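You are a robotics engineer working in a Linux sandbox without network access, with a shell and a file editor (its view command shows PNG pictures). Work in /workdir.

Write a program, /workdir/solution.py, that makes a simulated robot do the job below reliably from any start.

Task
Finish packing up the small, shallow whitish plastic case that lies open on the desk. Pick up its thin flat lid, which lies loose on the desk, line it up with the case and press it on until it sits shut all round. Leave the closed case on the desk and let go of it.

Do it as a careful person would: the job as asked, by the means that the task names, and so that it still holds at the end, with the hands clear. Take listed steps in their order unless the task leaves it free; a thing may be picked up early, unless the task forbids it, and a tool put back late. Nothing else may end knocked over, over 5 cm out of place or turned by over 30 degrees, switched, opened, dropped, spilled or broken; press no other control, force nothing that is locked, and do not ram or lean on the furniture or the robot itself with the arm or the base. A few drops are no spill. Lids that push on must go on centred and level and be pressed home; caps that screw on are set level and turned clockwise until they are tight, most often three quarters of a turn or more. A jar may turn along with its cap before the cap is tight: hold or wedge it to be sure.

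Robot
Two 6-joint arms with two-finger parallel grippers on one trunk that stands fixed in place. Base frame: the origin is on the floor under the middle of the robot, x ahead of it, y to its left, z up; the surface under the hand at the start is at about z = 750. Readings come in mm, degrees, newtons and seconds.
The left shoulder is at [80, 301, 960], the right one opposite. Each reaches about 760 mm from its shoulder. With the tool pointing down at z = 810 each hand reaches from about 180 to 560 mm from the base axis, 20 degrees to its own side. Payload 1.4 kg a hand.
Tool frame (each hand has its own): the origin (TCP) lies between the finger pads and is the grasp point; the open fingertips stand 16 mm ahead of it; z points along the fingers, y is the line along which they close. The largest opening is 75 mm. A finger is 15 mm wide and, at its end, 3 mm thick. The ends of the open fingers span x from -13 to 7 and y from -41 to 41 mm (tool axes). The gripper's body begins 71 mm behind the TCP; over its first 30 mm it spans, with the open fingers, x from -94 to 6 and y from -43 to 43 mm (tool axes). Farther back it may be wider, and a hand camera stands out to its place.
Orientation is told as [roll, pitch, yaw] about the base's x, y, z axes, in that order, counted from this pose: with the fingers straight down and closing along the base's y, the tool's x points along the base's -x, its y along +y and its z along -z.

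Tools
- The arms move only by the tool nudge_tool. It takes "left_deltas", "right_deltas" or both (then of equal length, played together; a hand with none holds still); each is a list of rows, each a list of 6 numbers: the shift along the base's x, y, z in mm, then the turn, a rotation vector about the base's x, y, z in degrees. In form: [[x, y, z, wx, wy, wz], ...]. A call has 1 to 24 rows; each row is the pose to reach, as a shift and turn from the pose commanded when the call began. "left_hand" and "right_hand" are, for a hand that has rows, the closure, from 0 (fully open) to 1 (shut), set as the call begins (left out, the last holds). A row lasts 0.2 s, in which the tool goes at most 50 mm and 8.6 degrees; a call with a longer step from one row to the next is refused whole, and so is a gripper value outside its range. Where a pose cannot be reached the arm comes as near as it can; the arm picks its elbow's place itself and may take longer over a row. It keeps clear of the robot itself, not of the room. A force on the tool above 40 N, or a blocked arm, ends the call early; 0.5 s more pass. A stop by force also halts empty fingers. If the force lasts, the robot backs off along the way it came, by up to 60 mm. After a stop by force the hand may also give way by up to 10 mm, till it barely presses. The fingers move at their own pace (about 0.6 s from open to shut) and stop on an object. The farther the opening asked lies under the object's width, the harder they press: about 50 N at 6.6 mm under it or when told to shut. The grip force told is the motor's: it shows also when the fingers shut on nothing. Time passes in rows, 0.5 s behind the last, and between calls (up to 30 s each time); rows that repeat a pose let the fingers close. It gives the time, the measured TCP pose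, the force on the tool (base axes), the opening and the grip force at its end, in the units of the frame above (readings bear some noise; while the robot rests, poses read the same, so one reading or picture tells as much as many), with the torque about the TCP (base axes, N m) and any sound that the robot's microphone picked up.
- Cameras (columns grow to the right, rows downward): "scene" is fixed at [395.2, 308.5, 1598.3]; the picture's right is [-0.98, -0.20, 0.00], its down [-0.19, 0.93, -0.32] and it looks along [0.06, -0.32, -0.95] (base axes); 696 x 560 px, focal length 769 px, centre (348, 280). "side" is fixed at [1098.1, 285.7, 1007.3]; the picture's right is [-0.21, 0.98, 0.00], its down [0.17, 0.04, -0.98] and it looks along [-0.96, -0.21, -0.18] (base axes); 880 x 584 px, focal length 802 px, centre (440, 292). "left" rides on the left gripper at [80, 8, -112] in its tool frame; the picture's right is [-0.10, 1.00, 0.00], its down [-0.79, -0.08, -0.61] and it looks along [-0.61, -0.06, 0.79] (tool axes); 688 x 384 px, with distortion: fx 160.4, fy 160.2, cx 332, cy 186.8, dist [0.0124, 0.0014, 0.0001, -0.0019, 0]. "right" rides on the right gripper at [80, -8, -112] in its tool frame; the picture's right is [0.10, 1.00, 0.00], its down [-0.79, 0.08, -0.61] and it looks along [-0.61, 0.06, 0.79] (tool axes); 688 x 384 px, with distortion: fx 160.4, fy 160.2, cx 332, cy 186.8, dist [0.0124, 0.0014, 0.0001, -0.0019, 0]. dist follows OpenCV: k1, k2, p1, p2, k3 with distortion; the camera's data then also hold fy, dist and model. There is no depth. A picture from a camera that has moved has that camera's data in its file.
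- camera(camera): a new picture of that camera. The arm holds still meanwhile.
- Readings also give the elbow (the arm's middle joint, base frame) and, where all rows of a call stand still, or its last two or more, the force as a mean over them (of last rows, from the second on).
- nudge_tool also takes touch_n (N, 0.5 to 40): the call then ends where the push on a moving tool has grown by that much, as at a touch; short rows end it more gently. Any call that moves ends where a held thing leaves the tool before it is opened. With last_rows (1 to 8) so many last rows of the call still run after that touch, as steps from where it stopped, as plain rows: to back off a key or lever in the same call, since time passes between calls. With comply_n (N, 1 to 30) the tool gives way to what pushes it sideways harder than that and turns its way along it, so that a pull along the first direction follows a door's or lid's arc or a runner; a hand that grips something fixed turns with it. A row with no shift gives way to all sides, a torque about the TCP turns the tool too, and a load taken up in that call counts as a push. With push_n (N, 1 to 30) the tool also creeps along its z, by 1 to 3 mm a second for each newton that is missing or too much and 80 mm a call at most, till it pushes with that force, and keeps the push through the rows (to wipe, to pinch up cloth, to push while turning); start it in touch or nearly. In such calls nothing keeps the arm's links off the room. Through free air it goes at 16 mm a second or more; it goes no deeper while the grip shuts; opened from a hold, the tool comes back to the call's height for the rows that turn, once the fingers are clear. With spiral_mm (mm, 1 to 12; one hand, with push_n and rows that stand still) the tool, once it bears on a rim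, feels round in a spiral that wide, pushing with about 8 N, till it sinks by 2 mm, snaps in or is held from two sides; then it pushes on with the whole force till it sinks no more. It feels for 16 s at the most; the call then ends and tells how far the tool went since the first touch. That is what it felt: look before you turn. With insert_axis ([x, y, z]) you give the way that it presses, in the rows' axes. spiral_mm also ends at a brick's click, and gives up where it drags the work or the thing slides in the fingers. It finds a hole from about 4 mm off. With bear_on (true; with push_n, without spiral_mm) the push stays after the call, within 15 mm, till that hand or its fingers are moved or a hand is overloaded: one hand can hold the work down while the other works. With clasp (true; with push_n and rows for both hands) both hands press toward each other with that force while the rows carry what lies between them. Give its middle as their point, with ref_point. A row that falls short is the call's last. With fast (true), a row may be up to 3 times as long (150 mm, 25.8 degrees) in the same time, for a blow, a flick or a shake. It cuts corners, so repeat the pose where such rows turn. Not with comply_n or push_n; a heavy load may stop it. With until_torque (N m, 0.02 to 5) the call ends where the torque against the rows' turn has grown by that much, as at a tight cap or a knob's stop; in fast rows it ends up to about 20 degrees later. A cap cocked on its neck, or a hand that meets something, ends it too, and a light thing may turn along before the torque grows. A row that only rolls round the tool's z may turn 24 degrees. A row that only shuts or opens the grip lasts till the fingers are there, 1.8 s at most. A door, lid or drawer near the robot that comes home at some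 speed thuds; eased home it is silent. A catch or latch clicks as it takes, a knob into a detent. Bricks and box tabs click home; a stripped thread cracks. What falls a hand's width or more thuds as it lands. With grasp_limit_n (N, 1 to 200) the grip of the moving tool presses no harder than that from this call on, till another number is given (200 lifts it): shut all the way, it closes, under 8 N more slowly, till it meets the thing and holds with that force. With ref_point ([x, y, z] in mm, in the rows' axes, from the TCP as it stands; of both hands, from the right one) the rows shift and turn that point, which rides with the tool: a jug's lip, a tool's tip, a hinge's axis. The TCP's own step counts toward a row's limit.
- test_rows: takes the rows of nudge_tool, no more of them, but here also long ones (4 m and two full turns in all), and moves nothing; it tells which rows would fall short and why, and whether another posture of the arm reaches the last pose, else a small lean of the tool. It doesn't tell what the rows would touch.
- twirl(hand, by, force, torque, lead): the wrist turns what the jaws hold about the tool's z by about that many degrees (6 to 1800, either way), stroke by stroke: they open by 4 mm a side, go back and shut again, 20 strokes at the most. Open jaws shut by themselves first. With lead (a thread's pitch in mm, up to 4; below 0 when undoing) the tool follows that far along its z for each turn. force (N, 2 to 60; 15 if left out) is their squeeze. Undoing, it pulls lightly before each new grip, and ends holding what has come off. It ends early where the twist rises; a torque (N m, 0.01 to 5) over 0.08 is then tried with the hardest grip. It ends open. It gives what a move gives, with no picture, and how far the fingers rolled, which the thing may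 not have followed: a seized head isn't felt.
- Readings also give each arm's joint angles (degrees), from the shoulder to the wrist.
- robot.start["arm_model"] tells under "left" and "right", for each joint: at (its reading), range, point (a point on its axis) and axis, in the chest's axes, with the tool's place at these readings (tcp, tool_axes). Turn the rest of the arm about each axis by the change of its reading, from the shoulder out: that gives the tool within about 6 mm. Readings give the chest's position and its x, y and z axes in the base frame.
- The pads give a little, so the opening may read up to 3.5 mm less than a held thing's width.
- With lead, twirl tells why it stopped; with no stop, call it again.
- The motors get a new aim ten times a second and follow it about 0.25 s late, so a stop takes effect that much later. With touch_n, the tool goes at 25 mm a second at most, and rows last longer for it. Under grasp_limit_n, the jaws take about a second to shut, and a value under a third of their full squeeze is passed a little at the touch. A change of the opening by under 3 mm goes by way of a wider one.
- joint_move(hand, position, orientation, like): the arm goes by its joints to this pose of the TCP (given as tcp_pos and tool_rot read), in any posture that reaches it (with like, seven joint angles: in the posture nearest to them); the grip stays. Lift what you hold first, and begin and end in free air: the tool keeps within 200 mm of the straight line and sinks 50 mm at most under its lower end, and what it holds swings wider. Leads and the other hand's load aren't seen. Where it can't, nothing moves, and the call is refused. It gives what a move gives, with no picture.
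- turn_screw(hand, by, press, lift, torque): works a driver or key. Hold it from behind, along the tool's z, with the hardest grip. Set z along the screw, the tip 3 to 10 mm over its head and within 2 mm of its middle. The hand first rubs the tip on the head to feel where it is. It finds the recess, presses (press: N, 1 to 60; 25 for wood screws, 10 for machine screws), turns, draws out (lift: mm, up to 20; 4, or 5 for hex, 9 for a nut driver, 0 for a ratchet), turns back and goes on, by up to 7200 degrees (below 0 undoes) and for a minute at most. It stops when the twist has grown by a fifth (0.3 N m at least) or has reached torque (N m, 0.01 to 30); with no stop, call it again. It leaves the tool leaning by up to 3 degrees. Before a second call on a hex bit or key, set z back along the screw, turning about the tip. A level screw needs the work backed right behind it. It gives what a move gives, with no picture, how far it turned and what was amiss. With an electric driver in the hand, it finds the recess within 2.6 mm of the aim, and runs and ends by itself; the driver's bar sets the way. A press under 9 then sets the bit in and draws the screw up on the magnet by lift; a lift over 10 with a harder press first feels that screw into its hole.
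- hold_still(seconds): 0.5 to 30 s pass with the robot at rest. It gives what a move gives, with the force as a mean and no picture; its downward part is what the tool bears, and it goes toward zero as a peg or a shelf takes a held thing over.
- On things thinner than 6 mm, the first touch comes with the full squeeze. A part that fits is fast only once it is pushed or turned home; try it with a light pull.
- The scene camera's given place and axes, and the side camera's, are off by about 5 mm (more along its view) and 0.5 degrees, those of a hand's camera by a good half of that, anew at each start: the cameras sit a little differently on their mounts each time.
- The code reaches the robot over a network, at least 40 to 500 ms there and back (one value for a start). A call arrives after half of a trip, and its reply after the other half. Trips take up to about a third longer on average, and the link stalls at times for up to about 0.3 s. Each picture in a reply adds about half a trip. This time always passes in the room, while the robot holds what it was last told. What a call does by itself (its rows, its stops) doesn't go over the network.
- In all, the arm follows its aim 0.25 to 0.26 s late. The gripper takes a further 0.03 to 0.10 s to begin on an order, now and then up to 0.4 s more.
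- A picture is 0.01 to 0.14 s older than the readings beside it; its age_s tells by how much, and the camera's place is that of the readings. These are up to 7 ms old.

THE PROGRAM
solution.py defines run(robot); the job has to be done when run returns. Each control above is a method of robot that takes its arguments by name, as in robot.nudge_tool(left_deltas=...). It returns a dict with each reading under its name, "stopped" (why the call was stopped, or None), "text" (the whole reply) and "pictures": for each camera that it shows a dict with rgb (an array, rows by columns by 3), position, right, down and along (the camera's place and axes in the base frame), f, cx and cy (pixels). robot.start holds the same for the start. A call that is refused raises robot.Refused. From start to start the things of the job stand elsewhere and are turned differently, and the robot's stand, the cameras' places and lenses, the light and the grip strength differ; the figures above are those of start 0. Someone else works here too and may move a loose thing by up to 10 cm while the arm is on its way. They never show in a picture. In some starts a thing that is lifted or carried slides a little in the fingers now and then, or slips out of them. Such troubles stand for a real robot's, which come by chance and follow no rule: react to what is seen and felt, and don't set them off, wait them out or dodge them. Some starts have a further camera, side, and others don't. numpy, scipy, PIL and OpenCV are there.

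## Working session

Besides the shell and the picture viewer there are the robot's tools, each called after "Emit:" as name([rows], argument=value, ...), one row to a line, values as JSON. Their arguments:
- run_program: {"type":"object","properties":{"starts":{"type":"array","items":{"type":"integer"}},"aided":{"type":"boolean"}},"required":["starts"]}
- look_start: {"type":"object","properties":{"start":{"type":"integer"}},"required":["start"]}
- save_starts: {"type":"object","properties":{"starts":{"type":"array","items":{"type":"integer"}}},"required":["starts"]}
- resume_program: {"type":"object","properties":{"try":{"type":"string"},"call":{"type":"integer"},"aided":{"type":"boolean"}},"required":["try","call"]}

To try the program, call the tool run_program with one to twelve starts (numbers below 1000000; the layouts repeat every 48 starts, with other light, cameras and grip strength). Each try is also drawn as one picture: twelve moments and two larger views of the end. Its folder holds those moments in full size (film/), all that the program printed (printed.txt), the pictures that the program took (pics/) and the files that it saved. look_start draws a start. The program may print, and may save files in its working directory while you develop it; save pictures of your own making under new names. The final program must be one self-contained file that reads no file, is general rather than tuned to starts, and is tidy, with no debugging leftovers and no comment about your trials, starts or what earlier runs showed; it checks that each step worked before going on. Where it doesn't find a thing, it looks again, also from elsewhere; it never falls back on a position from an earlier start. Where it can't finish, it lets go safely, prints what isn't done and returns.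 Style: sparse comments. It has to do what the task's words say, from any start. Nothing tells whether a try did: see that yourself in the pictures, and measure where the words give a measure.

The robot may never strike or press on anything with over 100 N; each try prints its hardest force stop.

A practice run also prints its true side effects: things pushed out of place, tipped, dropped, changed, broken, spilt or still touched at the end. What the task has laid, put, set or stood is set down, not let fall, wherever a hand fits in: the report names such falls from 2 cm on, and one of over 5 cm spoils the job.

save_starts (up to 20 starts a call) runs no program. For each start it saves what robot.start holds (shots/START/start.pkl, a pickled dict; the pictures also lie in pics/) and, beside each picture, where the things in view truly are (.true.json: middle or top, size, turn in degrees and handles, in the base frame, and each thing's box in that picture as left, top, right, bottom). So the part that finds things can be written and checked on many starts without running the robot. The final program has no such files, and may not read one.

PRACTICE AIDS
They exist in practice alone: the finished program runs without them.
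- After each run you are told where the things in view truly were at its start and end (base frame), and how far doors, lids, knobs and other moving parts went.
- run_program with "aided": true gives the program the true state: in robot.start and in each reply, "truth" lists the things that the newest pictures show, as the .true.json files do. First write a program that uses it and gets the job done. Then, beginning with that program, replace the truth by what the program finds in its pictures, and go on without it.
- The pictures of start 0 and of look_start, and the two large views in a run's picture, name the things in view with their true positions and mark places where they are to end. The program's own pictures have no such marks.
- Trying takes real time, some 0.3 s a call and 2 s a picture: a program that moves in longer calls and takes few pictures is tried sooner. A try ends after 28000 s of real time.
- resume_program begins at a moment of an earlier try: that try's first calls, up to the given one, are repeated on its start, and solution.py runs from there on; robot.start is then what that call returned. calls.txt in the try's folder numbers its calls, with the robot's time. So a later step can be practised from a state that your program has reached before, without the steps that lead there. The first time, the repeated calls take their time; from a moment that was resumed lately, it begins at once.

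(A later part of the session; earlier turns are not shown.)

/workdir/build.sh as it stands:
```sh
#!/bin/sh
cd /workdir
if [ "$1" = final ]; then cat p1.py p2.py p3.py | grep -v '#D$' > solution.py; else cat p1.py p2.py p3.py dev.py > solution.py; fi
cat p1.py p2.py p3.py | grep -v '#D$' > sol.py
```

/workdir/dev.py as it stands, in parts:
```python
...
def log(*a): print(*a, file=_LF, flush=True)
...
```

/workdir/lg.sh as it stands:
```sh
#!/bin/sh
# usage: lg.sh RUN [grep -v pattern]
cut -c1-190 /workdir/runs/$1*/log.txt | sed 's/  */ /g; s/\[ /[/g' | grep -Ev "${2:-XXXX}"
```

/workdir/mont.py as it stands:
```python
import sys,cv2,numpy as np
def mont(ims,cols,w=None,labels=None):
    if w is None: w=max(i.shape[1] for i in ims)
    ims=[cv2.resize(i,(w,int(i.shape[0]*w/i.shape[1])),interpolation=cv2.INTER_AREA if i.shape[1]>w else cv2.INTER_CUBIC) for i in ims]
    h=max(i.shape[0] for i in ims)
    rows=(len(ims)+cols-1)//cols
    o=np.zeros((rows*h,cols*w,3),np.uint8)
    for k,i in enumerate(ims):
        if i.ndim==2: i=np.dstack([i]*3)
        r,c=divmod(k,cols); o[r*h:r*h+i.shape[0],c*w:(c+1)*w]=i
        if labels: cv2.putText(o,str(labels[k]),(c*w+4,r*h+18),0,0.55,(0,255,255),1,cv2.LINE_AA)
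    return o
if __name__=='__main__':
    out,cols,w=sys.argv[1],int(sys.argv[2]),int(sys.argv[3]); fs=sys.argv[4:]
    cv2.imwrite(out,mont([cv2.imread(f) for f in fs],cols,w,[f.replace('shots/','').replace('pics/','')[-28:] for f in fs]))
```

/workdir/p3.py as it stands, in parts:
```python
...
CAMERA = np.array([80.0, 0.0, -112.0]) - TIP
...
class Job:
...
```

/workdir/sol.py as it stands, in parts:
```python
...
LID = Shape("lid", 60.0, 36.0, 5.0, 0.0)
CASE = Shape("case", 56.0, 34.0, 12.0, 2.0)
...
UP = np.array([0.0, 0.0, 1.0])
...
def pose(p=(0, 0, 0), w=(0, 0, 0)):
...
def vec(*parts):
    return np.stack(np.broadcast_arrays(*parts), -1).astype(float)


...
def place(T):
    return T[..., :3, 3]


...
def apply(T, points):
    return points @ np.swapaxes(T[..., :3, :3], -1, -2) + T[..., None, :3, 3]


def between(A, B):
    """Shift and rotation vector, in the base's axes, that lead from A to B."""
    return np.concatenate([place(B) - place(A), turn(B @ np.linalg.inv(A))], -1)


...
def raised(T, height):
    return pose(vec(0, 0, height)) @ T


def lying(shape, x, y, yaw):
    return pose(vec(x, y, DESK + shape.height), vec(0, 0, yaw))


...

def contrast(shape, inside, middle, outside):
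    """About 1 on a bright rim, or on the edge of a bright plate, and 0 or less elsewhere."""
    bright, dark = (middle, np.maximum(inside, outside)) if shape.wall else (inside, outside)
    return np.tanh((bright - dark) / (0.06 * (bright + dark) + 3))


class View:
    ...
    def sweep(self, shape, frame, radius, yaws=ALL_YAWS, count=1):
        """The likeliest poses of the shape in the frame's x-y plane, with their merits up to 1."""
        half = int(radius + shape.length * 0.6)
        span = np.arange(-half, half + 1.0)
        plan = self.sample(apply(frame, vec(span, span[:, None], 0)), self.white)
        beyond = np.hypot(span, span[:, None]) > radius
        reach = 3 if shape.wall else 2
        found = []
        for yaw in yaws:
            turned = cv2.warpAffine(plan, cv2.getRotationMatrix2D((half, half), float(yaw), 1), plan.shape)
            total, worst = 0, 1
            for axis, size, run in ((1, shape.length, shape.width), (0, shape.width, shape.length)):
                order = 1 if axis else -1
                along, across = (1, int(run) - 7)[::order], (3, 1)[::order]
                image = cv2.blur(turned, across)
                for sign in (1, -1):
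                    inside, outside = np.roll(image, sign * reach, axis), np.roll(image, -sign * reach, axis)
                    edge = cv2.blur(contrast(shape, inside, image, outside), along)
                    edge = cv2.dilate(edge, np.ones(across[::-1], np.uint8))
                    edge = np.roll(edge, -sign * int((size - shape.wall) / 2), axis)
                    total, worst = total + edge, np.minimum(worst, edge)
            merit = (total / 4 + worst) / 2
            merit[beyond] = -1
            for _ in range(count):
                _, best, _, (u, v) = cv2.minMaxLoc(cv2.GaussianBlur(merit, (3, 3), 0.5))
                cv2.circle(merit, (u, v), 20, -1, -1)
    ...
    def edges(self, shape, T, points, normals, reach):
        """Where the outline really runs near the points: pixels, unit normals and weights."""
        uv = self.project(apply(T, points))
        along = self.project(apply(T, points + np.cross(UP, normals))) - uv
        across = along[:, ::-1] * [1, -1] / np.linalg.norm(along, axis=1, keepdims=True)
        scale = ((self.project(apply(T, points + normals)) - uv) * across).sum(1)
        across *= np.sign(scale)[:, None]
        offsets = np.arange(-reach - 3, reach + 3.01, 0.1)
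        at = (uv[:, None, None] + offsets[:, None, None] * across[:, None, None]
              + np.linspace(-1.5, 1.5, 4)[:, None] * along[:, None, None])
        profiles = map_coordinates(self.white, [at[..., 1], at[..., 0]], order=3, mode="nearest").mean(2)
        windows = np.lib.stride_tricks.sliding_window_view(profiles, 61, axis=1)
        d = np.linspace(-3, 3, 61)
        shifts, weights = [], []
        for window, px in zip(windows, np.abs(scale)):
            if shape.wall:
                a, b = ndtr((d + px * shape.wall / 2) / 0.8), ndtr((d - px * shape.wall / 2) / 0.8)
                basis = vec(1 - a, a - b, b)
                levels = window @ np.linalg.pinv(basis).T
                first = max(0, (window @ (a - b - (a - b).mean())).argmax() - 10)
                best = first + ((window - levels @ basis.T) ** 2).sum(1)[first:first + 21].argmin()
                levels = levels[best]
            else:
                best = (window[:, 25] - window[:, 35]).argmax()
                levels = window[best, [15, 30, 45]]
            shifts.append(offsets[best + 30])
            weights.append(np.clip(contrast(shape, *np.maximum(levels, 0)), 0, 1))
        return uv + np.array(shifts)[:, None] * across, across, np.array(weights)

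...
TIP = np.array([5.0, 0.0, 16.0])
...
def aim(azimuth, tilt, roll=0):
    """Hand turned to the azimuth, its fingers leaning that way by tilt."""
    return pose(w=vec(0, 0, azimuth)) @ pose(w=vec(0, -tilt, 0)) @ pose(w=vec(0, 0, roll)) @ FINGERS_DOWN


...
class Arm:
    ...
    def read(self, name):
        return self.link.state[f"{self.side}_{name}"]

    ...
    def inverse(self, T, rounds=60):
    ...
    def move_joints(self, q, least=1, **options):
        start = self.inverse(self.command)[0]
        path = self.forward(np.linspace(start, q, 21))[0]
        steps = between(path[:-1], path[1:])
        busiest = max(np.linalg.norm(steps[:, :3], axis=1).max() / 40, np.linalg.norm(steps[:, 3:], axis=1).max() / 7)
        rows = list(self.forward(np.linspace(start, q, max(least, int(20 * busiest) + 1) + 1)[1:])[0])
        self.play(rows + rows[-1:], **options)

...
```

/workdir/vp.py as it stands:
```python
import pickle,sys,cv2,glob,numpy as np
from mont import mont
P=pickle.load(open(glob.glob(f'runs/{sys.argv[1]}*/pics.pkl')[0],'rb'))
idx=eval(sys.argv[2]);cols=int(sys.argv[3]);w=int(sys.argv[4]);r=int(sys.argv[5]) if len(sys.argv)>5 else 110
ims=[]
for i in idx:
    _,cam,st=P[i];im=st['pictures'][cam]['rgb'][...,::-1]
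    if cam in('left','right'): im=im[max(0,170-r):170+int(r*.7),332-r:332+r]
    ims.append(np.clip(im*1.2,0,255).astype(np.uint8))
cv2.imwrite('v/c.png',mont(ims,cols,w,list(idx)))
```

```bash
cd /workdir && for s in 13 32 24 10; do echo == $s; ./lg.sh 016_start$s '\[pic|stops so|^ [lr] t| off |held q|case q' | cut -c1-150 | head -24; done
```

```text
== 13
survey {'lid': array([504.8, -88.6, 755. , 45. ]), 'case': array([661.4, -64.1, 762. , 10. ])}
relocate right (0, np.float64(39.0), np.float64(-3.0)) [500. -200. 762.] 12.794695469523008
 sight case rough 0.87 q 1.0 [666. -59. 763.7] [-2.5 -1.9 10.6]
 sight case rough 0.85 q 1.0 [662.5 -53.3 762.5] [0.2 -0.2 10.4]
 sight case rough 0.77 q 1.0 [662.4 -53.3 762.3] [0.1 0.1 10.5]
 down [0.8 1.1 -6.9 -0.1 -0.4 0.2]
survey {'lid': array([504.8, -88.6, 755. , 45. ]), 'case': array([504.1, -205.2, 762. , 15. ])}
direct right (0, np.float64(6.0), np.float64(-0.0))
 sight lid rough 1.0 q 1.0 [508.3 -85.4 750.7] [-0.9 2. 46.1]
 sight lid rough 1.0 q 1.0 [509. -81.1 754.4] [-0.5 -0.6 46.2]
 sight lid rough 1.0 q 1.0 [508.4 -80.7 755.2] [0.7 0. 46. ]
 down [1.1 -0.5 -0.5 -0.5 -0.6 0.3]
SETBACK the fingers did not get down beside the lid
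survey {'lid': array([504.8, -88.6, 755. , 45. ]), 'case': array([504.1, -205.2, 762. , 15. ])}
direct right (0, np.float64(6.0), np.float64(-0.0))
 sight lid rough 1.0 q 1.0 [509.1 -83.2 755.2] [-1.4 0.1 46. ]
 sight lid rough 1.0 q 1.0 [508.5 -80.7 755.2] [-0. -0.1 46.1]
 sight lid rough 1.0 q 1.0 [508.4 -80.7 755.2] [-0. -0.2 46.2]
 down [0.8 1. -0.8 0.2 0.1 -0.1]
SETBACK the fingers did not get down beside the lid
survey {'lid': array([504.8, -88.6, 755. , 45. ]), 'case': array([504.1, -205.2, 762. , 15. ])}
direct right (0, np.float64(6.0), np.float64(-0.0))
 sight lid rough 1.0 q 1.0 [508.7 -81.9 754.3] [0.4 0. 45.8]
 sight lid rough 1.0 q 1.0 [508.7 -81.8 755.6] [0.2 0.4 45.9]
== 32
survey {'lid': array([468.8, -46.9, 755. , 45. ]), 'case': array([625.5, 1. , 762. , 77. ])}
relocate left (3, np.float64(39.0), np.float64(-1.5)) [460. -140. 762.] 41.79399831325731
 sight case rough 0.37 q 0.85 [634.4 -5.1 769.6] [-1.1 -1. 77. ]
 sight case rough 0.04 q 0.25 [662.8 -28.4 762.8] [1.3 6.6 86.6]
 sight case rough 0.84 q 1.0 [670.4 25.8 762.4] [0. -0.7 88.8]
SETBACK the case has moved out of this grip's reach
survey {'lid': array([468.8, -46.9, 755. , 45. ]), 'case': array([664., 34., 762., 90.])}
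relocate left (3, np.float64(45.0), np.float64(-4.5)) [460. -140. 762.] 41.79399831325731
 sight case rough 0.59 q 0.97 [669.4 26.7 763.7] [-0.1 0.3 89.1]
 sight case rough 0.82 q 1.0 [669.6 27.1 761.5] [-0.1 -0.2 89.2]
 sight case rough 0.82 q 1.0 [668.6 25.2 761.9] [0. -0.4 89.2]
 down [2.3 0.3 -12.3 -0.3 -0.3 -0.1]
survey {'lid': array([468.8, -46.9, 755. , 45. ]), 'case': array([459.4, -125.8, 762. , 43. ])}
direct right (0, np.float64(6.0), np.float64(-0.0))
 sight lid rough 1.0 q 1.0 [478.7 -44.9 752.6] [0.8 -0.6 47.9]
 sight lid rough 1.0 q 1.0 [479.2 -46.9 754.6] [-0.5 -0.1 47.9]
 sight lid rough 1.0 q 1.0 [478.8 -46.4 755.4] [0.2 -0.3 48. ]
 down [3.8 2.1 -1.4 0.4 -0.5 0.3]
SETBACK the fingers did not get down beside the lid
survey {'lid': array([468.8, -46.9, 755. , 45. ]), 'case': array([459.4, -125.8, 762. , 43. ])}
direct right (0, np.float64(6.0), np.float64(-0.0))
 sight lid rough 1.0 q 1.0 [477.6 -44.8 754.5] [0. -0.1 48.2]
 sight lid rough 1.0 q 1.0 [478.2 -45.7 755. ] [-1.1 -0.4 48. ]
 sight lid rough 1.0 q 1.0 [477.5 -44.9 755. ] [1. 0.4 48.2]
== 24
survey {'lid': array([516.2, -12.2, 755. , 45. ]), 'case': array([690.5, 139. , 762. , 100. ])}
relocate left (3, np.float64(42.0), np.float64(-3.0)) [420. 0. 762.] 39.81697014900825
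 sight case rough -0.05 q 0.23 [729.3 148.4 740.7] [2.2 2.4 104. ]
SETBACK the case is not where it was
survey {'lid': array([516.2, -12.2, 755. , 45. ]), 'case': array([690.5, 139. , 762. , 100. ])}
relocate left (3, np.float64(42.0), np.float64(-3.0)) [420. 0. 762.] 39.81697014900825
 sight case rough 0.63 q 1.0 [696.8 128.1 772.1] [-4.2 -0.4 99.3]
 sight case rough 0.63 q 1.0 [680.9 131.3 748.7] [2. 0.8 99. ]
 sight case rough 0.53 q 1.0 [688.8 128.4 777.4] [-2.7 -0.9 98.9]
 sight case rough 0.87 q 1.0 [686.9 129.6 762.1] [0. 0. 98.9]
 down [3.6 -1.8 -5.7 -0.5 -1.2 0.2]
SETBACK the fingers did not get down beside the case
survey {'lid': array([516.2, -12.2, 755. , 45. ]), 'case': array([689.7, 139.6, 762. , 95. ])}
relocate left (3, np.float64(39.0), np.float64(-1.5)) [540. 120. 762.] 69.44112972692572
 sight case rough 0.5 q 0.99 [689.3 132.4 759.6] [0.3 0.1 96.9]
 sight case rough 0.56 q 0.99 [690.3 129.5 762.3] [0.2 -0.4 97.3]
 sight case rough 0.72 q 0.98 [690.6 128.4 763.4] [-0.2 0.1 97.4]
 sight case rough 0.85 q 1.0 [690.1 128.7 762.4] [-0.2 -0.4 97.3]
 down [5. -1.3 -10.2 -0.2 -0.8 0.3]
survey {'lid': array([516.2, -12.2, 755. , 45. ]), 'case': array([545., 132., 762., 67.])}
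direct left (3, np.float64(18.0), np.float64(-0.0))
 sight lid rough 1.0 q 1.0 [509.5 -25.2 747. ] [-0.8 -3. 45.2]
 sight lid rough 1.0 q 1.0 [507.1 -28.5 757.4] [-0.9 -0. 44.9]
 sight lid rough 1.0 q 1.0 [506.8 -28.2 756.5] [0.2 0.2 45. ]
== 10
survey {'lid': array([541.6, -47.6, 755. , 45. ]), 'case': array([631.9, -19.9, 762. , 145. ])}
relocate left (2, np.float64(42.0), np.float64(-6.0)) [540. -140. 762.] 158.42864720654578
 sight case rough 0.78 q 1.0 [638.2 -32.2 766.6] [-2.2 -1.4 143.5]
 sight case rough 0.7 q 0.99 [635. -34.3 761.6] [-0.1 -0.1 143.6]
 sight case rough 0.68 q 1.0 [635.2 -34.5 762.5] [-0. -0. 143.4]
 down [1.8 -2.9 -8.4 -0.3 -0.8 -0.2]
survey {'lid': array([541.6, -47.6, 755. , 45. ]), 'case': array([537.6, -131.3, 762. , 160. ])}
direct right (0, np.float64(18.0), np.float64(-0.0))
 sight lid rough 1.0 q 1.0 [539.2 -57.4 749.9] [1. 4.4 42.9]
SETBACK the lid has moved out of this grip's reach
survey {'lid': array([541.6, -47.6, 755. , 45. ]), 'case': array([537.6, -131.3, 762. , 160. ])}
SETBACK no spot to bring the case to
survey {'lid': array([541.6, -47.6, 755. , 45. ]), 'case': array([537.6, -131.3, 762. , 160. ])}
SETBACK no spot to bring the case to
survey {'lid': array([541.6, -47.6, 755. , 45. ]), 'case': array([537.6, -131.3, 762. , 160. ])}
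SETBACK no spot to bring the case to
```

```bash
cd /workdir && for s in 10 13 32; do echo == $s; ./lg.sh 016_start$s '\[pic|stops so' | grep -A7 -m1 '^ down' | cut -c1-110; done; echo; ./lg.sh 016_start24 '\[pic|stops so' | sed -n 9,45p | cut -c1-130
```

```text
== 10
 down [1.8 -2.9 -8.4 -0.3 -0.8 -0.2]
 l t25.3 [633.4 -36.1 753.6] lag [4.5 -3.8 14.8 -1.2 -1.1 -0.2] Fz 2.7 op 33.5
 l t27.3 [629.3 -33.5 769.8] lag [-4. 2.6 -15.8 0.7 1.2 -0. ] Fz -2.4 op 33.5
 l t30.3 [536.2 -139.8 786.7] lag [1.8 -2. 6.7 -0.5 -0.5 -0.2] Fz 0.1 op 33.5
 l t31.7 [535.4 -139.4 769.2] lag [1. -1.6 9.2 -0.4 -0.4 -0.3] Fz 1.9 op 33.5
 l t33.7 [540. -143.2 755.1] lag [6.5 -7. 24.3 -1.8 -1.6 -0.3] Fz 4.1 op 33.5
 l t35.9 [540.5 -143.9 756.8] lag [7. -7.7 25.9 -2. -1.7 -0.2] Fz -0.3 op 55.7
 l t38.5 [538.2 -141.2 788.3] lag [-2.2 2.7 -13.4 0.9 0.8 -0.1] Fz -1.9 op 55.7
== 13
 down [0.8 1.1 -6.9 -0.1 -0.4 0.2]
 r t27.7 [664.2 -52.3 755.5] lag [4.6 0.7 12.8 0.4 -1.1 -0. ] Fz 2.4 op 33.6
 r t29.9 [660.3 -55.7 773.8] lag [-3.9 -3.4 -13.7 -0.7 1.5 -0. ] Fz -1.2 op 33.6
 r t33.6 [494.6 -200.9 774.8] lag [-2.5 -0.3 -5.2 -0.6 1. -0.4] Fz -2.2 op 33.2
 r t35.1 [497.7 -200.3 763.6] lag [0.6 0.3 3.6 -0.2 -0.1 -0.3] Fz 1.3 op 33.2
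 r t37.0 [508.7 -198. 753.8] lag [12.3 3. 17.4 0.4 -2.8 -0.2] Fz 5.6 op 33.2
 r t38.5 [507. -198.6 751.8] lag [10.5 2.4 15.5 0.4 -2.6 -0.2] Fz 7.9 op 56.1
 r t41.0 [504. -198.8 790.2] lag [-3. -0.2 -6.6 -0.1 0.7 0.2] Fz -2.4 op 56.5
== 32
 down [2.3 0.3 -12.3 -0.3 -0.3 -0.1]
 l t49.5 [669.2 23.8 749.9] lag [5.4 -1.5 13.6 -0.5 -1.3 0.2] Fz 1.7 op 55.3
 l t51.6 [664.7 26.9 765.3] lag [-4.5 3.1 -16.6 0.7 1.2 0. ] Fz -2.3 op 55.3
 l t55.8 [456.1 -132.8 770.3] lag [-0.9 3.8 -9.7 0.7 0.7 0.6] Fz -1.1 op 55.3
 l t57.3 [458.2 -135.7 765.1] lag [1.2 0.9 5.1 -0.1 -0.2 0.7] Fz 1.8 op 55.3
 l t59.4 [461.5 -140.7 751.2] lag [5.7 -3.2 16.3 -1.3 -1.3 0.7] Fz 5.3 op 55.3
 l t61.7 [463.3 -140.6 752.8] lag [7.5 -3. 17.9 -1.4 -1.6 1. ] Fz 0.0 op 74.2
 l t64.2 [460.7 -137.2 785.4] lag [-2.6 3.4 -12.4 0.9 0.8 -0.2] Fz -3.2 op 74.2

 l t18.4 [638.2 154.1 811.3] lag [-26. 9.5 -53.7 2.5 8. -0.1] Fz -0.9 op 74.9
 l t22.5 [256.9 455.4 905.4] lag [-16.2 6.3 -34.6 -1.3 5.4 -1.7] Fz 1.6 op 74.9
survey {'lid': array([516.2, -12.2, 755. , 45. ]), 'case': array([690.5, 139. , 762. , 100. ])}
relocate left (3, np.float64(42.0), np.float64(-3.0)) [420. 0. 762.] 39.81697014900825
 l t30.1 [655.7 147.7 833.3] lag [-20.7 6.4 -31.7 1.3 5.6 -0.5] Fz -1.1 op 74.9
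 l t31.4 [666.6 144.5 812.1] lag [-21. 6. -29.9 1.1 5.1 -0.4] Fz 0.1 op 74.9
 sight case rough 0.63 q 1.0 [696.8 128.1 772.1] [-4.2 -0.4 99.3]
 off [25. -15.3 -42.2 -3.3 -8.2 -0.3] level 2
 l t33.4 [666.4 140.6 790.4] lag [-25.3 11.5 -51.6 2.7 7.7 -0.2] Fz -0.5 op 74.9
 sight case rough 0.63 q 1.0 [680.9 131.3 748.7] [2. 0.8 99. ]
 off [12.9 -10.3 -41.1 -2.1 -5.8 -0.1] level 2
 l t35.7 [683.5 129. 821.3] lag [-21.1 10.2 -42.2 1.9 6. -0.4] Fz -1.6 op 74.9
 sight case rough 0.53 q 1.0 [688.8 128.4 777.4] [-2.7 -0.9 98.9]
 off [0.7 -0.3 -44.1 -0.1 -0.6 0. ] level 1
 l t37.7 [685.5 127.4 797.8] lag [-19.7 8.9 -36.4 1.7 5.7 -0.3] Fz 1.0 op 74.9
 sight case rough 0.87 q 1.0 [686.9 129.6 762.1] [0. 0. 98.9]
 off [-1.5 1.8 -35.8 0.2 0.3 -0.1] level 0
 l t41.5 [687.5 127.4 756.3] lag [-16.1 7.1 -23.1 1.3 4.5 -0.2] Fz 1.3 op 74.9
 down [3.6 -1.8 -5.7 -0.5 -1.2 0.2]
SETBACK the fingers did not get down beside the case
 l t43.4 [616.5 150.4 823.1] lag [-18.6 8.6 -41.9 1.8 5.5 -0.2] Fz -0.9 op 74.9
 l t47.5 [254.6 456. 903.2] lag [-18.4 6.9 -36.8 -1.3 5.4 -1.8] Fz 0.6 op 74.9
survey {'lid': array([516.2, -12.2, 755. , 45. ]), 'case': array([689.7, 139.6, 762. , 95. ])}
relocate left (3, np.float64(39.0), np.float64(-1.5)) [540. 120. 762.] 69.44112972692572
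 l t55.2 [656.8 148.1 837.8] lag [-20.2 5.7 -27.2 1.7 4.8 -0.8] Fz 1.9 op 74.9
 l t56.8 [669.9 147.2 812.3] lag [-18.3 7.7 -29.7 1.8 5. -0.6] Fz -0.7 op 74.9
 sight case rough 0.5 q 0.99 [689.3 132.4 759.6] [0.3 0.1 96.9]
 off [18.2 -15. -52.6 -1.6 -4.7 2.5] level 2
 l t58.7 [669.4 141.7 814.4] lag [-18.7 9.5 -27.6 1.5 4.7 -0.7] Fz 0.0 op 74.9
 sight case rough 0.56 q 0.99 [690.3 129.5 762.3] [0.2 -0.4 97.3]
 off [19.3 -12.7 -52. -1.1 -4.8 1.1] level 2
 l t60.9 [687.5 128.1 809.8] lag [-20. 8.6 -29.8 1.4 5.1 -0.9] Fz 0.8 op 74.9
 sight case rough 0.72 q 0.98 [690.6 128.4 763.4] [-0.2 0.1 97.4]
 off [1.5 0.2 -46.4 -0. -0.5 0.3] level 1
 l t62.9 [687.1 129.7 781.9] lag [-21.9 10. -39.9 2. 6.2 -0.7] Fz -1.9 op 74.9
 sight case rough 0.85 q 1.0 [690.1 128.7 762.4] [-0.2 -0.4 97.3]
 off [1.3 -1.2 -19.5 -0.4 -1.4 -0.3] level 0
```

```bash
cd /workdir && head -12 runs/016_start24/log.txt | cut -c1-260; head -8 runs/016_start24/calls.txt | cut -c1-220; python3 - <<'E'
import pickle,numpy as np
np.set_printoptions(precision=1,suppress=True,linewidth=200)
for m in pickle.load(open('runs/016_start24/mov.pkl','rb'))[:8]: print(m[0],m[1],m[2],m[3],m[4])
d=pickle.load(open('shots/24/start.pkl','rb'))
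print({k:v for k,v in d.items() if k.startswith('left')}); print(d['arm_model']['left'])
E
```

```text
   l t2.7 [273.2 448.6 939.1] lag [ 0.2 -0.5 -0.9 -0.1  0.3  0. ] Fz 1.2 op 74.9
   r t6.0 [ 271.6 -450.4  941.1] lag [-1.6 -1.3  1.1  0.   0.7 -0.1] Fz 1.7 op 74.8
   [pic 0 scene t6.0]
survey {'lid': array([516.2, -12.2, 755. ,  45. ]), 'case': array([690.5, 139. , 762. , 100. ])}
relocate left (3, np.float64(42.0), np.float64(-3.0)) [420.   0. 762.] 39.81697014900825
   l t13.8 [675.3 141.8 864.2] lag [-1.1  0.4 -0.8 -0.2  0.3 -0.5] Fz -3.8 op 74.9
   l t15.1 [681.2 140.3 830. ] lag [ -6.4   1.8 -12.    0.3   1.8  -0.4] Fz -1.9 op 74.9
   [pic 1 left t15.1]
  sight case rough -0.05 q 0.23 [729.3 148.4 740.7] [  2.2   2.4 104. ]
SETBACK the case is not where it was
   l t18.4 [638.2 154.1 811.3] lag [-26.    9.5 -53.7   2.5   8.   -0.1] Fz -0.9 op 74.9
   l t22.5 [256.9 455.4 905.4] lag [-16.2   6.3 -34.6  -1.3   5.4  -1.7] Fz 1.6 op 74.9
1 2.7 s nudge_tool
2 6.0 s nudge_tool
3 6.2 s camera
4 13.8 s nudge_tool
5 15.1 s nudge_tool
6 15.4 s camera
7 18.4 s nudge_tool
8 22.5 s nudge_tool
left 2.7 [-35.    3.3 105.8  65.8  90.    0. ] [-34.8   3.6 105.8  65.9  90.1   0.2] [-34.8, 3.6, 0.0, 105.8, 65.8, 90.1, 0.2]
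right 6.0 [-35.    3.3 105.8  65.8  90.    0. ] [-35.2   3.8 105.2  66.6  90.4  -0. ] [-35.1, 3.8, 0.0, 105.2, 66.6, 90.4, 0.0]
left 13.8 [ 18.1  67.   30.4  44.2 108.3  21.6] [ 17.9  66.3  31.8  43.5 107.7  21.2] [17.9, 66.5, 0.0, 31.4, 43.8, 107.8, 21.3]
left 15.1 [ 18.   77.9  13.8  49.8 108.3  21.5] [ 17.9  75.1  21.4  46.8 107.8  21.3] [17.9, 75.0, 0.0, 21.4, 46.7, 107.8, 21.3]
left 18.4 [ 18.   63.5  36.4  43.4 107.9  21.4] [ 17.9  66.8  38.8  46.  107.7  21.3] [17.9, 66.7, 0.0, 39.0, 45.8, 107.6, 21.2]
left 22.5 [-35.    3.3 105.8  65.8  90.    0. ] [-36.2   7.6 109.9  62.6  92.   -3. ] [-36.2, 7.6, 0.0, 110.0, 62.5, 92.0, -3.1]
left 30.1 [ 18.1  67.   30.4  44.2 108.3  21.6] [ 17.9  66.7  35.6  44.8 107.6  21.3] [17.9, 66.8, 0.0, 35.4, 45.0, 107.6, 21.4]
left 31.4 [ 18.   77.9  13.8  49.8 108.3  21.5] [ 17.9  72.8  28.5  45.4 107.6  21.4] [17.9, 72.9, 0.0, 28.4, 45.4, 107.6, 21.4]
{'left_tcp_pos': [298.6, 149.4, 1012.9], 'left_tool_rot': [-0.5, -0.1, 0.1], 'left_force': [-0.2, 0.9, 0.1], 'left_ft_torque': [-0.01, 0.02, 0.02], 'left_opening': 74.9, 'left_grip_force': 0.1, 'left_joint angles': [27.8, 10.7, 0.0, 85.3, 83.7, 89.6, 27.9], 'left_elbow': [119.7, 264.7, 1218.8]}
{'at': [27.83, 10.69, 0.0, 85.35, 83.65, 89.59, 27.91], 'range': [[-148.0, 173.0], [-88.0, 118.0], [0.0, 0.0], [2.0, 175.0], [-88.0, 88.0], [2.0, 178.0], [-118.0, 118.0]], 'point': [[60.0, 300.0, -40.9], [77.7, 290.6, 0.0], [77.7, 290.6, 0.0], [121.0, 267.8, 259.4], [342.0, 151.1, 293.3], [377.3, 132.5, 219.5], [342.4, 150.6, 184.0]], 'axis': [[0.0, 0.0, -1.0], [0.4669, 0.8843, 0.0], [0.0, 0.0, 0.0], [0.4669, 0.8843, 0.0], [0.4669, 0.8843, 0.0], [0.8843, -0.4669, 0.0054], [-0.0014, 0.0088, 1.0]], 'slides': [False, False, False, False, False, False, False], 'tcp': [298.6, 149.4, 52.9], 'tool_axes':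 [[-1.0, -0.0013, -0.0014], [-0.0013, 1.0, -0.0088], [0.0014, -0.0088, -1.0]]}
```

```bash
cd /workdir
python3 - <<'E'
import pickle,numpy as np,glob
np.set_printoptions(precision=2,suppress=True,linewidth=200)
for f in sorted(glob.glob('runs/016*/mov.pkl')):
    M=pickle.load(open(f,'rb'))
    for side in('left','right'):
        m=[x for x in M if x[0]==side]
        if len(m)<8 or ('24' in f and side=='left'):continue
        c=np.array([x[2] for x in m]);r=np.array([x[3] for x in m])
        d=np.diff(r,axis=0);lead=(c-r)[1:]
        free=np.abs(lead).max(1)<1.7
        o=f[9:16]+' '+side[0]
        for j in range(6):
            p=lead[free&(d[:,j]>.5),j];n=lead[free&(d[:,j]<-.5),j]
            o+=f' | {p.mean():.2f}~{p.std():.2f} {n.mean():.2f}~{n.std():.2f}'
        print(o)
E
```

```text
start1/ l | 0.03~0.12 -0.18~0.07 | 0.97~0.22 -0.77~0.35 | 0.01~0.42 -0.84~0.37 | 0.39~0.31 -0.06~0.42 | 0.24~0.06 -0.37~0.23 | 0.38~0.11 -0.38~0.17
start10 l | 0.08~0.07 -0.25~0.00 | 0.91~0.38 -0.60~0.64 | 0.15~0.16 -0.73~0.58 | 0.24~0.09 -0.19~0.39 | 0.35~0.19 -0.34~0.13 | 0.21~0.00 -0.23~0.15
start13 r | 0.06~0.13 -0.07~0.13 | 0.89~0.30 -0.83~0.30 | 0.37~0.40 -0.72~0.53 | 0.14~0.34 -0.25~0.54 | 0.24~0.10 -0.20~0.22 | 0.34~0.16 -0.26~0.09
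start19 l | 0.12~0.12 -0.09~0.16 | 0.58~0.44 -0.77~0.41 | 0.22~0.50 -0.14~0.79 | 0.29~0.48 -0.36~0.47 | 0.21~0.09 -0.25~0.17 | 0.22~0.18 -0.24~0.12
start19 r | 0.19~0.13 -0.23~0.12 | 0.81~0.41 -0.69~0.23 | 0.08~0.34 -0.32~0.48 | 0.41~0.27 -0.59~0.49 | 0.38~0.14 -0.27~0.10 | 0.30~0.11 -0.31~0.07
start32 l | 0.08~0.02 -0.04~0.01 | 0.89~0.48 -0.75~0.20 | -0.19~0.58 -0.27~0.54 | 0.43~0.28 0.02~0.28 | 0.47~0.03 -0.37~0.02 | 0.16~0.04 -0.25~0.10
start32 r | 0.10~0.05 0.02~0.13 | 0.74~0.49 -0.73~0.19 | 0.37~0.25 -0.04~0.59 | 0.07~0.11 -0.53~0.66 | 0.34~0.07 -0.31~0.15 | 0.51~0.12 -0.46~0.16
```

```bash
cd /workdir && cat > t4.py <<'E'
import pickle,types
from sol import *
d=pickle.load(open('shots/29/start.pkl','rb'))
job=Job(types.SimpleNamespace(start=d));a=job.arms[0]
for lim in (16,20,24):
  a.limits[0,2]=lim-2
  print('elbow',lim)
  for roll,tilt in((0,40),(0,45),(0,48),(0,50),(0,52),(30,53),(45,57),(60,60),(90,60)):
    o=f'  roll {roll} tilt {tilt} cam {apply(aim(0,tilt,roll),CAMERA[None])[0].round(0)}'
    for z in (752,775,800):
        r=np.arange(640,760.)
        T=pose(vec(60+r*np.cos(-.3),300+r*np.sin(-.3),z))@aim(np.degrees(-.3),tilt,roll)
        o+=f' {r[a.inverse(T,80)[1]<.5].max():.0f}'
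    print(o)
E
python3 t4.py
cat > e10.py <<'E'
def run(robot):
    job=Job(robot);a=job.arms[0]
    for z,tilt in((800,48),(850,42)):
        def at(r): return pose(vec(60+r*np.cos(-.0),300+r*np.sin(-.0),z+100))@aim(0,tilt)
        a.move_joints(a.inverse(at(600))[0])
        rows=np.array([at(r) for r in np.arange(640,712,3.)])
        log(a.inverse(rows)[0][:,2])
        r=robot.test_rows(left_deltas=between(a.command@pose(-TIP),rows@pose(-TIP)).tolist())
        log(r['text'][:700])
    q=a.inverse(at(640))[0]
    for e in (30,26,23,20,17,14,11):
        q2=q.copy();q2[1]+=(q[2]-e)/2;q2[3]+=(q[2]-e)/2;q2[2]=e
        a.move_joints(q2,least=4); log(e,q2,a.read('joint angles'))
        a.move_joints(q,least=4); log('  back',q,a.read('joint angles'))
E
cat > mk.sh <<'E'
#!/bin/sh
# usage: mk.sh eN.py : dev build whose run() is replaced by the experiment's
cd /workdir; cat p1.py p2.py p3.py $1 dev.py > solution.py
E
chmod +x mk.sh; ./mk.sh e10.py
```

```text
elbow 16
  roll 0 tilt 40 cam [-140.    0.   50.] 662 661 658
  roll 0 tilt 45 cam [-144.    0.   37.] 682 681 679
  roll 0 tilt 48 cam [-145.    0.   30.] 693 693 691
  roll 0 tilt 50 cam [-146.    0.   25.] 700 700 699
  roll 0 tilt 52 cam [-147.    0.   20.] 707 707 706
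  roll 30 tilt 53 cam [-141.  -38.   25.] 714 714 713
  roll 45 tilt 57 cam [-136.  -53.   25.] 729 730 731
  roll 60 tilt 60 cam [-130.  -65.   32.] 740 743 744
  roll 90 tilt 60 cam [-111.  -75.   64.] 749 752 755
elbow 20
  roll 0 tilt 40 cam [-140.    0.   50.] 662 660 658
  roll 0 tilt 45 cam [-144.    0.   37.] 681 681 678
  roll 0 tilt 48 cam [-145.    0.   30.] 693 692 690
  roll 0 tilt 50 cam [-146.    0.   25.] 700 699 698
  roll 0 tilt 52 cam [-147.    0.   20.] 707 707 705
  roll 30 tilt 53 cam [-141.  -38.   25.] 713 714 713
  roll 45 tilt 57 cam [-136.  -53.   25.] 728 730 730
  roll 60 tilt 60 cam [-130.  -65.   32.] 740 742 743
  roll 90 tilt 60 cam [-111.  -75.   64.] 749 752 754
elbow 24
  roll 0 tilt 40 cam [-140.    0.   50.] 660 659 656
  roll 0 tilt 45 cam [-144.    0.   37.] 680 679 677
  roll 0 tilt 48 cam [-145.    0.   30.] 691 691 689
  roll 0 tilt 50 cam [-146.    0.   25.] 698 698 697
  roll 0 tilt 52 cam [-147.    0.   20.] 705 705 704
  roll 30 tilt 53 cam [-141.  -38.   25.] 712 712 711
  roll 45 tilt 57 cam [-136.  -53.   25.] 727 728 729
  roll 60 tilt 60 cam [-130.  -65.   32.] 738 741 742
  roll 90 tilt 60 cam [-111.  -75.   64.] 747 750 753
```

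Emit:
run_program(starts=[26])

```text
start 26: the program ran to its end; ended at 30 s after 18 calls; force stops 0; side effects: none; picture: runs/017_start26/film.png
truly, at the start (base frame, mm): small plastic case middle [735.0, 99.0, 756.0], turned 98.0 degrees; plastic case lid middle [509.0, -14.0, 752.0], turned -135.0 degrees; pen middle [608.0, -184.0, 755.0], turned -65.0 degrees; stubby screwdriver middle [665.0, -113.0, 766.0], turned -25.0 degrees
truly, at the end (base frame, mm): small plastic case middle [735.0, 99.0, 756.0], turned 98.0 degrees; plastic case lid middle [509.0, -14.0, 752.0], turned -135.0 degrees; pen middle [608.0, -184.0, 755.0], turned -65.0 degrees; jack plug middle [956.0, 164.0, 755.0], turned -136.0 degrees; stubby screwdriver middle [665.0, -113.0, 766.0], turned -25.0 degrees; patch cable middle [1032.0, 174.0, 753.0]; plush toy middle [1067.0, 245.0, 771.0]; red wire middle [937.0, -1.0, 762.0]; left control key middle [905.0, -35.0, 775.0], slid to -0.0 (shut 0.0, open 4.0); system key middle [890.0, -54.0, 775.0], slid to -0.0 (shut 0.0, open 4.0)
truly, parts that move: left control key slides from 0 (shut) to 4 (open) mm: -0 at the start, -0 to -0 on the way, -0 at the end; system key slides from 0 (shut) to 4 (open) mm: -0 at the start, -0 to -0 on the way, -0 at the end
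```

```bash
cd /workdir && ./lg.sh 017 '^ l t' | cut -c1-250; cut -c1-700 runs/017*/log.txt | grep -i row
```

```text
[53.6 51.7 49.7 47.6 45.3 42.9 40.2 37.3 33.9 29.9 24.4 13.7 13.7 17.1 21.7 24. 24. 24. 24. 24. 24. 24. 24. 24. ]
left hand would fall short: row 13, 14, 15, 16, 17, 18, 19, 20, 21, 22, 23, 24 (row 13: the arm is stretched; short by 4.0 mm and 0.0 degrees; no clear posture reaches the last pose from her
[24. 24. 8. 5.8 4. 4. 4. 4. 6.8 10.1 10.9 11.5 11.3 11.1 10.9 10.7 10.5 10.3 10.1 9.9 9.7 9.5 9.3 9.1]
left hand would fall short: row 1, 2, 3, 4, 5, 6, 7, 8, 9, 10, 11, 12, 13, 14, 15, 16, 17, 18, 19, 20, 21, 22, 23, 24 (row 1: the arm is stretched; short by 15.0 mm and 0.0 degrees; no clear
30 [0. 58.3 30. 48.7 90. -0. ] [0.2, 58.7, 0.0, 27.8, 50.1, 90.2, 0.3]
 back [0. 61.3 24. 51.7 90. -0. ] [0.2, 60.8, 0.0, 23.9, 52.2, 90.2, 0.3]
26 [0. 60.3 26. 50.7 90. -0. ] [0.2, 60.8, 0.0, 23.9, 52.2, 90.2, 0.3]
 back [0. 61.3 24. 51.7 90. -0. ] [0.2, 61.2, 0.0, 23.2, 52.6, 90.2, 0.3]
23 [0. 61.8 23. 52.2 90. -0. ] [0.2, 62.3, 0.0, 20.9, 53.7, 90.2, 0.3]
 back [0. 61.3 24. 51.7 90. -0. ] [0.2, 61.5, 0.0, 23.4, 52.4, 90.2, 0.3]
20 [0. 63.3 20. 53.7 90. -0. ] [0.1, 62.6, 0.0, 20.7, 53.6, 90.2, 0.3]
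 back [0. 61.3 24. 51.7 90. -0. ] [0.2, 61.4, 0.0, 24.6, 51.6, 90.2, 0.3]
17 [0. 64.8 17. 55.2 90. -0. ] [0.2, 63.8, 0.0, 17.6, 54.2, 90.2, 0.3]
 back [0. 61.3 24. 51.7 90. -0. ] [0.1, 63.3, 0.0, 21.5, 53.7, 90.2, 0.3]
14 [0. 66.3 14. 56.7 90. -0. ] [0.1, 63.7, 0.0, 18.9, 54.4, 90.2, 0.2]
 back [0. 61.3 24. 51.7 90. -0. ] [0.1, 60.4, 0.0, 26.0, 50.9, 90.2, 0.3]
11 [0. 67.8 11. 58.2 90. -0. ] [0.1, 63.6, 0.0, 18.8, 54.2, 90.2, 0.3]
 back [0. 61.3 24. 51.7 90. -0. ] [0.1, 62.7, 0.0, 22.7, 52.6, 90.2, 0.3]
left hand would fall short: row 13, 14, 15, 16, 17, 18, 19, 20, 21, 22, 23, 24 (row 13: the arm is stretched; short by 4.0 mm and 0.0 degrees; no clear posture reaches the last pose from here; it does with the tool turned by [0.0, -30.0, 0.0] degrees about the base axes)
left hand would fall short: row 1, 2, 3, 4, 5, 6, 7, 8, 9, 10, 11, 12, 13, 14, 15, 16, 17, 18, 19, 20, 21, 22, 23, 24 (row 1: the arm is stretched; short by 15.0 mm and 0.0 degrees; no clear posture reaches the last pose from here)
```

```bash
cd /workdir && grep '\[pic' runs/016_start19/log.txt | head -14 | tr -d '\n'; python3 vp.py 016_start19 "[1,5,7,8,9,14]" 3 500 75
```

```text
   [pic 0 scene t5.2]   [pic 1 left t15.3]   [pic 2 scene t21.6]   [pic 3 left t30.9]   [pic 4 scene t36.9]   [pic 5 left t45.5]   [pic 6 scene t51.2]   [pic 7 left t60.5]   [pic 8 left t62.5]   [pic 9 left t64.8]   [pic 10 scene t91.0]   [pic 11 right t98.5]   [pic 12 right t100.5]   [pic 13 right t102.5]
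```

View /workdir/v/c.png

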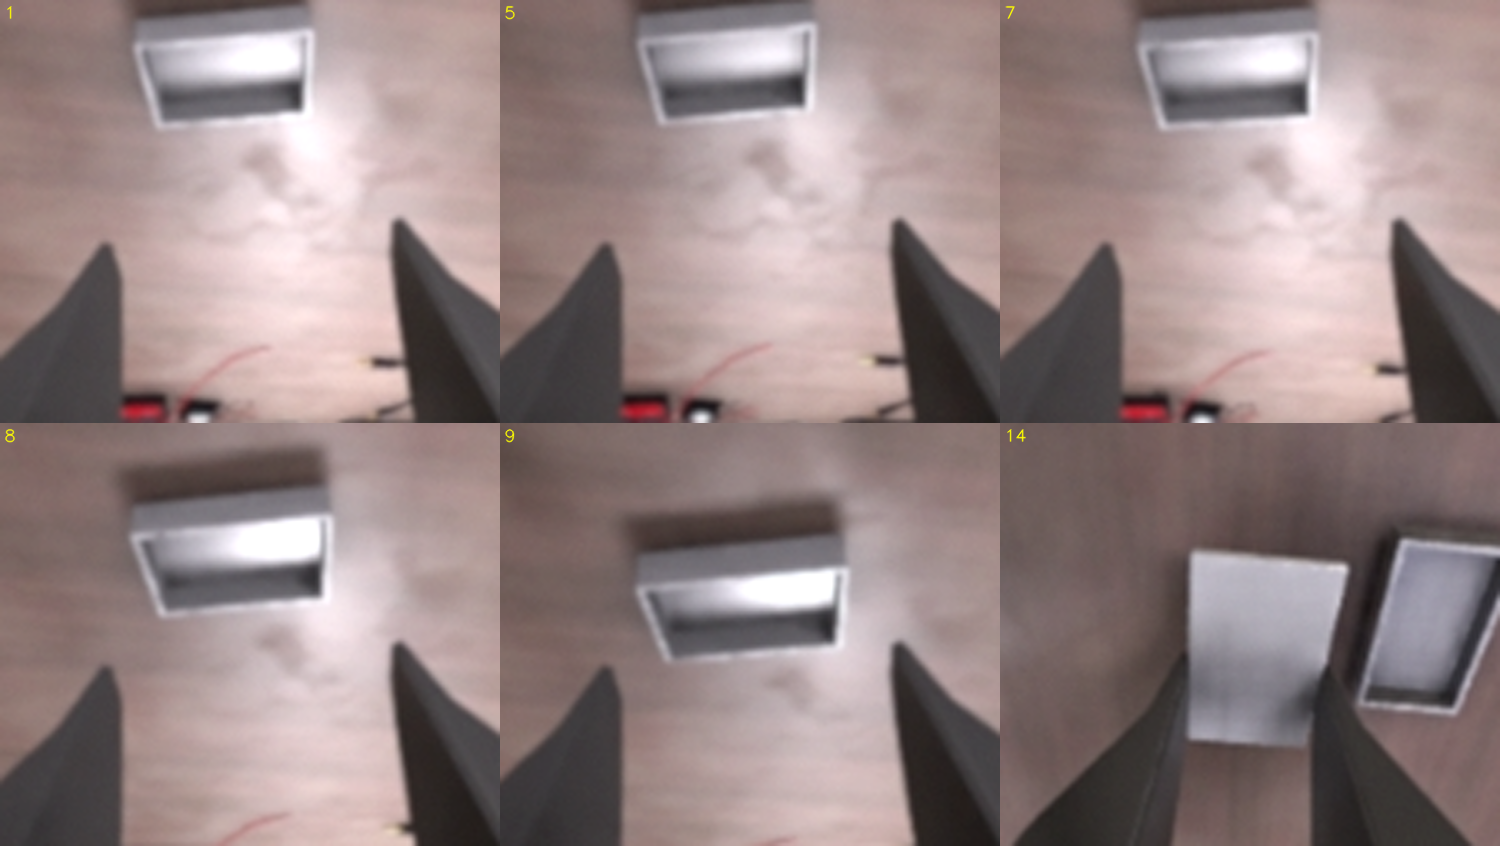

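```bash
cd /workdir && python3 - <<'E'
s=open('p1.py').read()
s=s.replace('''def contrast(shape, inside, middle, outside):
    """About 1 on a bright rim, or on the edge of a bright plate, and 0 or less elsewhere."""
    bright, dark = (middle, np.maximum(inside, outside)) if shape.wall else (inside, outside)
''','''def contrast(shape, inside, middle, outside, from_outside):
    """About 1 on a rim that is brighter than the wall in view, or on a bright plate's edge; else 0 or less."""
    bright, dark = (middle, outside if from_outside else inside) if shape.wall else (inside, outside)
''')
s=s.replace('''            total, worst = 0, 1
''','''            eye = place(np.linalg.inv(frame @ pose(w=UP * yaw)) @ self.pose)
            total, worst = 0, 1
''')
s=s.replace('''edge = cv2.blur(contrast(shape, inside, image, outside), along)''','''edge = cv2.blur(contrast(shape, inside, image, outside, sign * eye[1 - axis] > size / 2), along)''')
s=s.replace('''        for window, px in zip(windows, np.abs(scale)):
''','''        facing_eye = ((place(np.linalg.inv(T) @ self.pose) - points) * normals).sum(1) > 0
        for window, px, from_outside in zip(windows, np.abs(scale), facing_eye):
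''')
s=s.replace('''                first = max(0, (window @ (a - b - (a - b).mean())).argmax() - 10)
''','''                ridge = a - b - (a - b).mean()
                first = max(0, (window @ ridge).argmax() - 10)
''')
s=s.replace("contrast(shape, *np.maximum(levels, 0))","contrast(shape, *np.maximum(levels, 0), from_outside)")
open('p1.py','w').write(s)
E
./build.sh dev
cat > t5.py <<'E'
import pickle,json,sys
from sol import *
np.set_printoptions(precision=2,suppress=True,linewidth=200)
rows=[]
for s in range(38):
    d=pickle.load(open(f'shots/{s}/start.pkl','rb'));v=View(d['pictures']['scene'])
    th={t['name']:t for t in json.load(open(f'shots/{s}/pics/000_scene.true.json'))['things']}
    o={'c':None,'l':None,'x':[]}
    for merit,T in v.sweep(LID,lying(LID,560,50,0),330,count=4):
        rim,case=v.sweep(CASE,raised(T,7),16,range(-6,7,3))[0]
        k='x'
        for n,kk in(('small plastic case','c'),('plastic case lid','l')):
            if n in th and np.hypot(*(place(T)[:2]-th[n]['centre'][:2]))<30:k=kk
        if k=='x':o['x'].append((round(merit,2),round(rim,2)))
        else:o[k]=(round(merit,2),round(rim,2))
    print(s,o['c'],o['l'],max(o['x']),end=' ; ')
E
python3 t5.py
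```

```text
0 (1.0, 0.97) (1.0, 0.27) (0.55, 0.24) ; 1 (0.99, 1.0) (1.0, 0.28) (0.73, 0.4) ; 2 (0.97, 0.79) (1.0, 0.31) (0.51, 0.23) ; 3 (0.99, 0.99) (1.0, 0.32) (0.56, 0.4) ; 4 (1.0, 0.91) (0.66, 0.17) (0.56, 0.27) ; 5 (0.99, 0.98) (0.52, 0.18) (0.52, 0.2) ; 6 (0.98, 0.73) (1.0, 0.32) (0.47, 0.31) ; 7 (0.98, 0.87) (1.0, 0.28) (0.6, 0.22) ; 8 (0.99, 0.84) (1.0, 0.29) (0.61, 0.71) ; 9 (0.98, 0.98) (0.56, 0.3) (0.46, 0.24) ; 10 (0.99, 0.97) (1.0, 0.27) (0.45, 0.37) ; 11 (0.99, 0.98) (1.0, 0.28) (0.7, 0.5) ; 12 (0.94, 0.99) (1.0, 0.31) (0.65, 0.43) ; 13 (0.98, 0.96) (1.0, 0.28) (0.41, 0.24) ; 14 (1.0, 0.81) (1.0, 0.29) (0.55, 0.19) ; 15 (0.99, 1.0) (1.0, 0.35) (0.58, 0.39) ; 16 (0.95, 0.95) (1.0, 0.31) (0.54, 0.13) ; 17 (1.0, 0.98) (1.0, 0.23) (0.4, 0.16) ; 18 (1.0, 0.91) (1.0, 0.31) (0.54, 0.13) ; 19 (1.0, 0.95) (1.0, 0.3) (0.65, 0.17) ; 20 (0.97, 1.0) (1.0, 0.37) (0.45, 0.43) ; 21 (1.0, 0.88) (1.0, 0.32) (0.69, 0.79) ; 22 (1.0, 1.0) (1.0, 0.25) (0.4, 0.24) ; 23 (0.99, 0.99) (1.0, 0.3) (0.6, 0.54) ; 24 (1.0, 0.94) (1.0, 0.4) (0.44, 0.21) ; 25 (1.0, 1.0) (1.0, 0.29) (0.54, 0.38) ; 26 (0.96, 0.78) (1.0, 0.32) (0.48, 0.21) ; 27 (0.7, 0.43) (0.7, 0.26) (0.73, 0.78) ; 28 (1.0, 0.57) (1.0, 0.28) (0.53, 0.2) ; 29 (1.0, 1.0) (1.0, 0.22) (0.46, 0.23) ; 30 (0.99, 0.99) (1.0, 0.31) (0.56, 0.17) ; 31 (0.99, 1.0) (1.0, 0.35) (0.56, 0.25) ; 32 (0.98, 0.99) (1.0, 0.33) (0.48, 0.34) ; 33 (1.0, 0.98) (1.0, 0.3) (0.62, 0.23) ; 34 (0.97, 1.0) (1.0, 0.25) (0.58, 0.19) ; 35 (1.0, 0.99) (1.0, 0.29) (0.64, 0.36) ; 36 (1.0, 0.96) (1.0, 0.29) (0.51, 0.21) ; 37 (1.0, 0.99) (1.0, 0.24) (0.47, 0.46) ; 
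```

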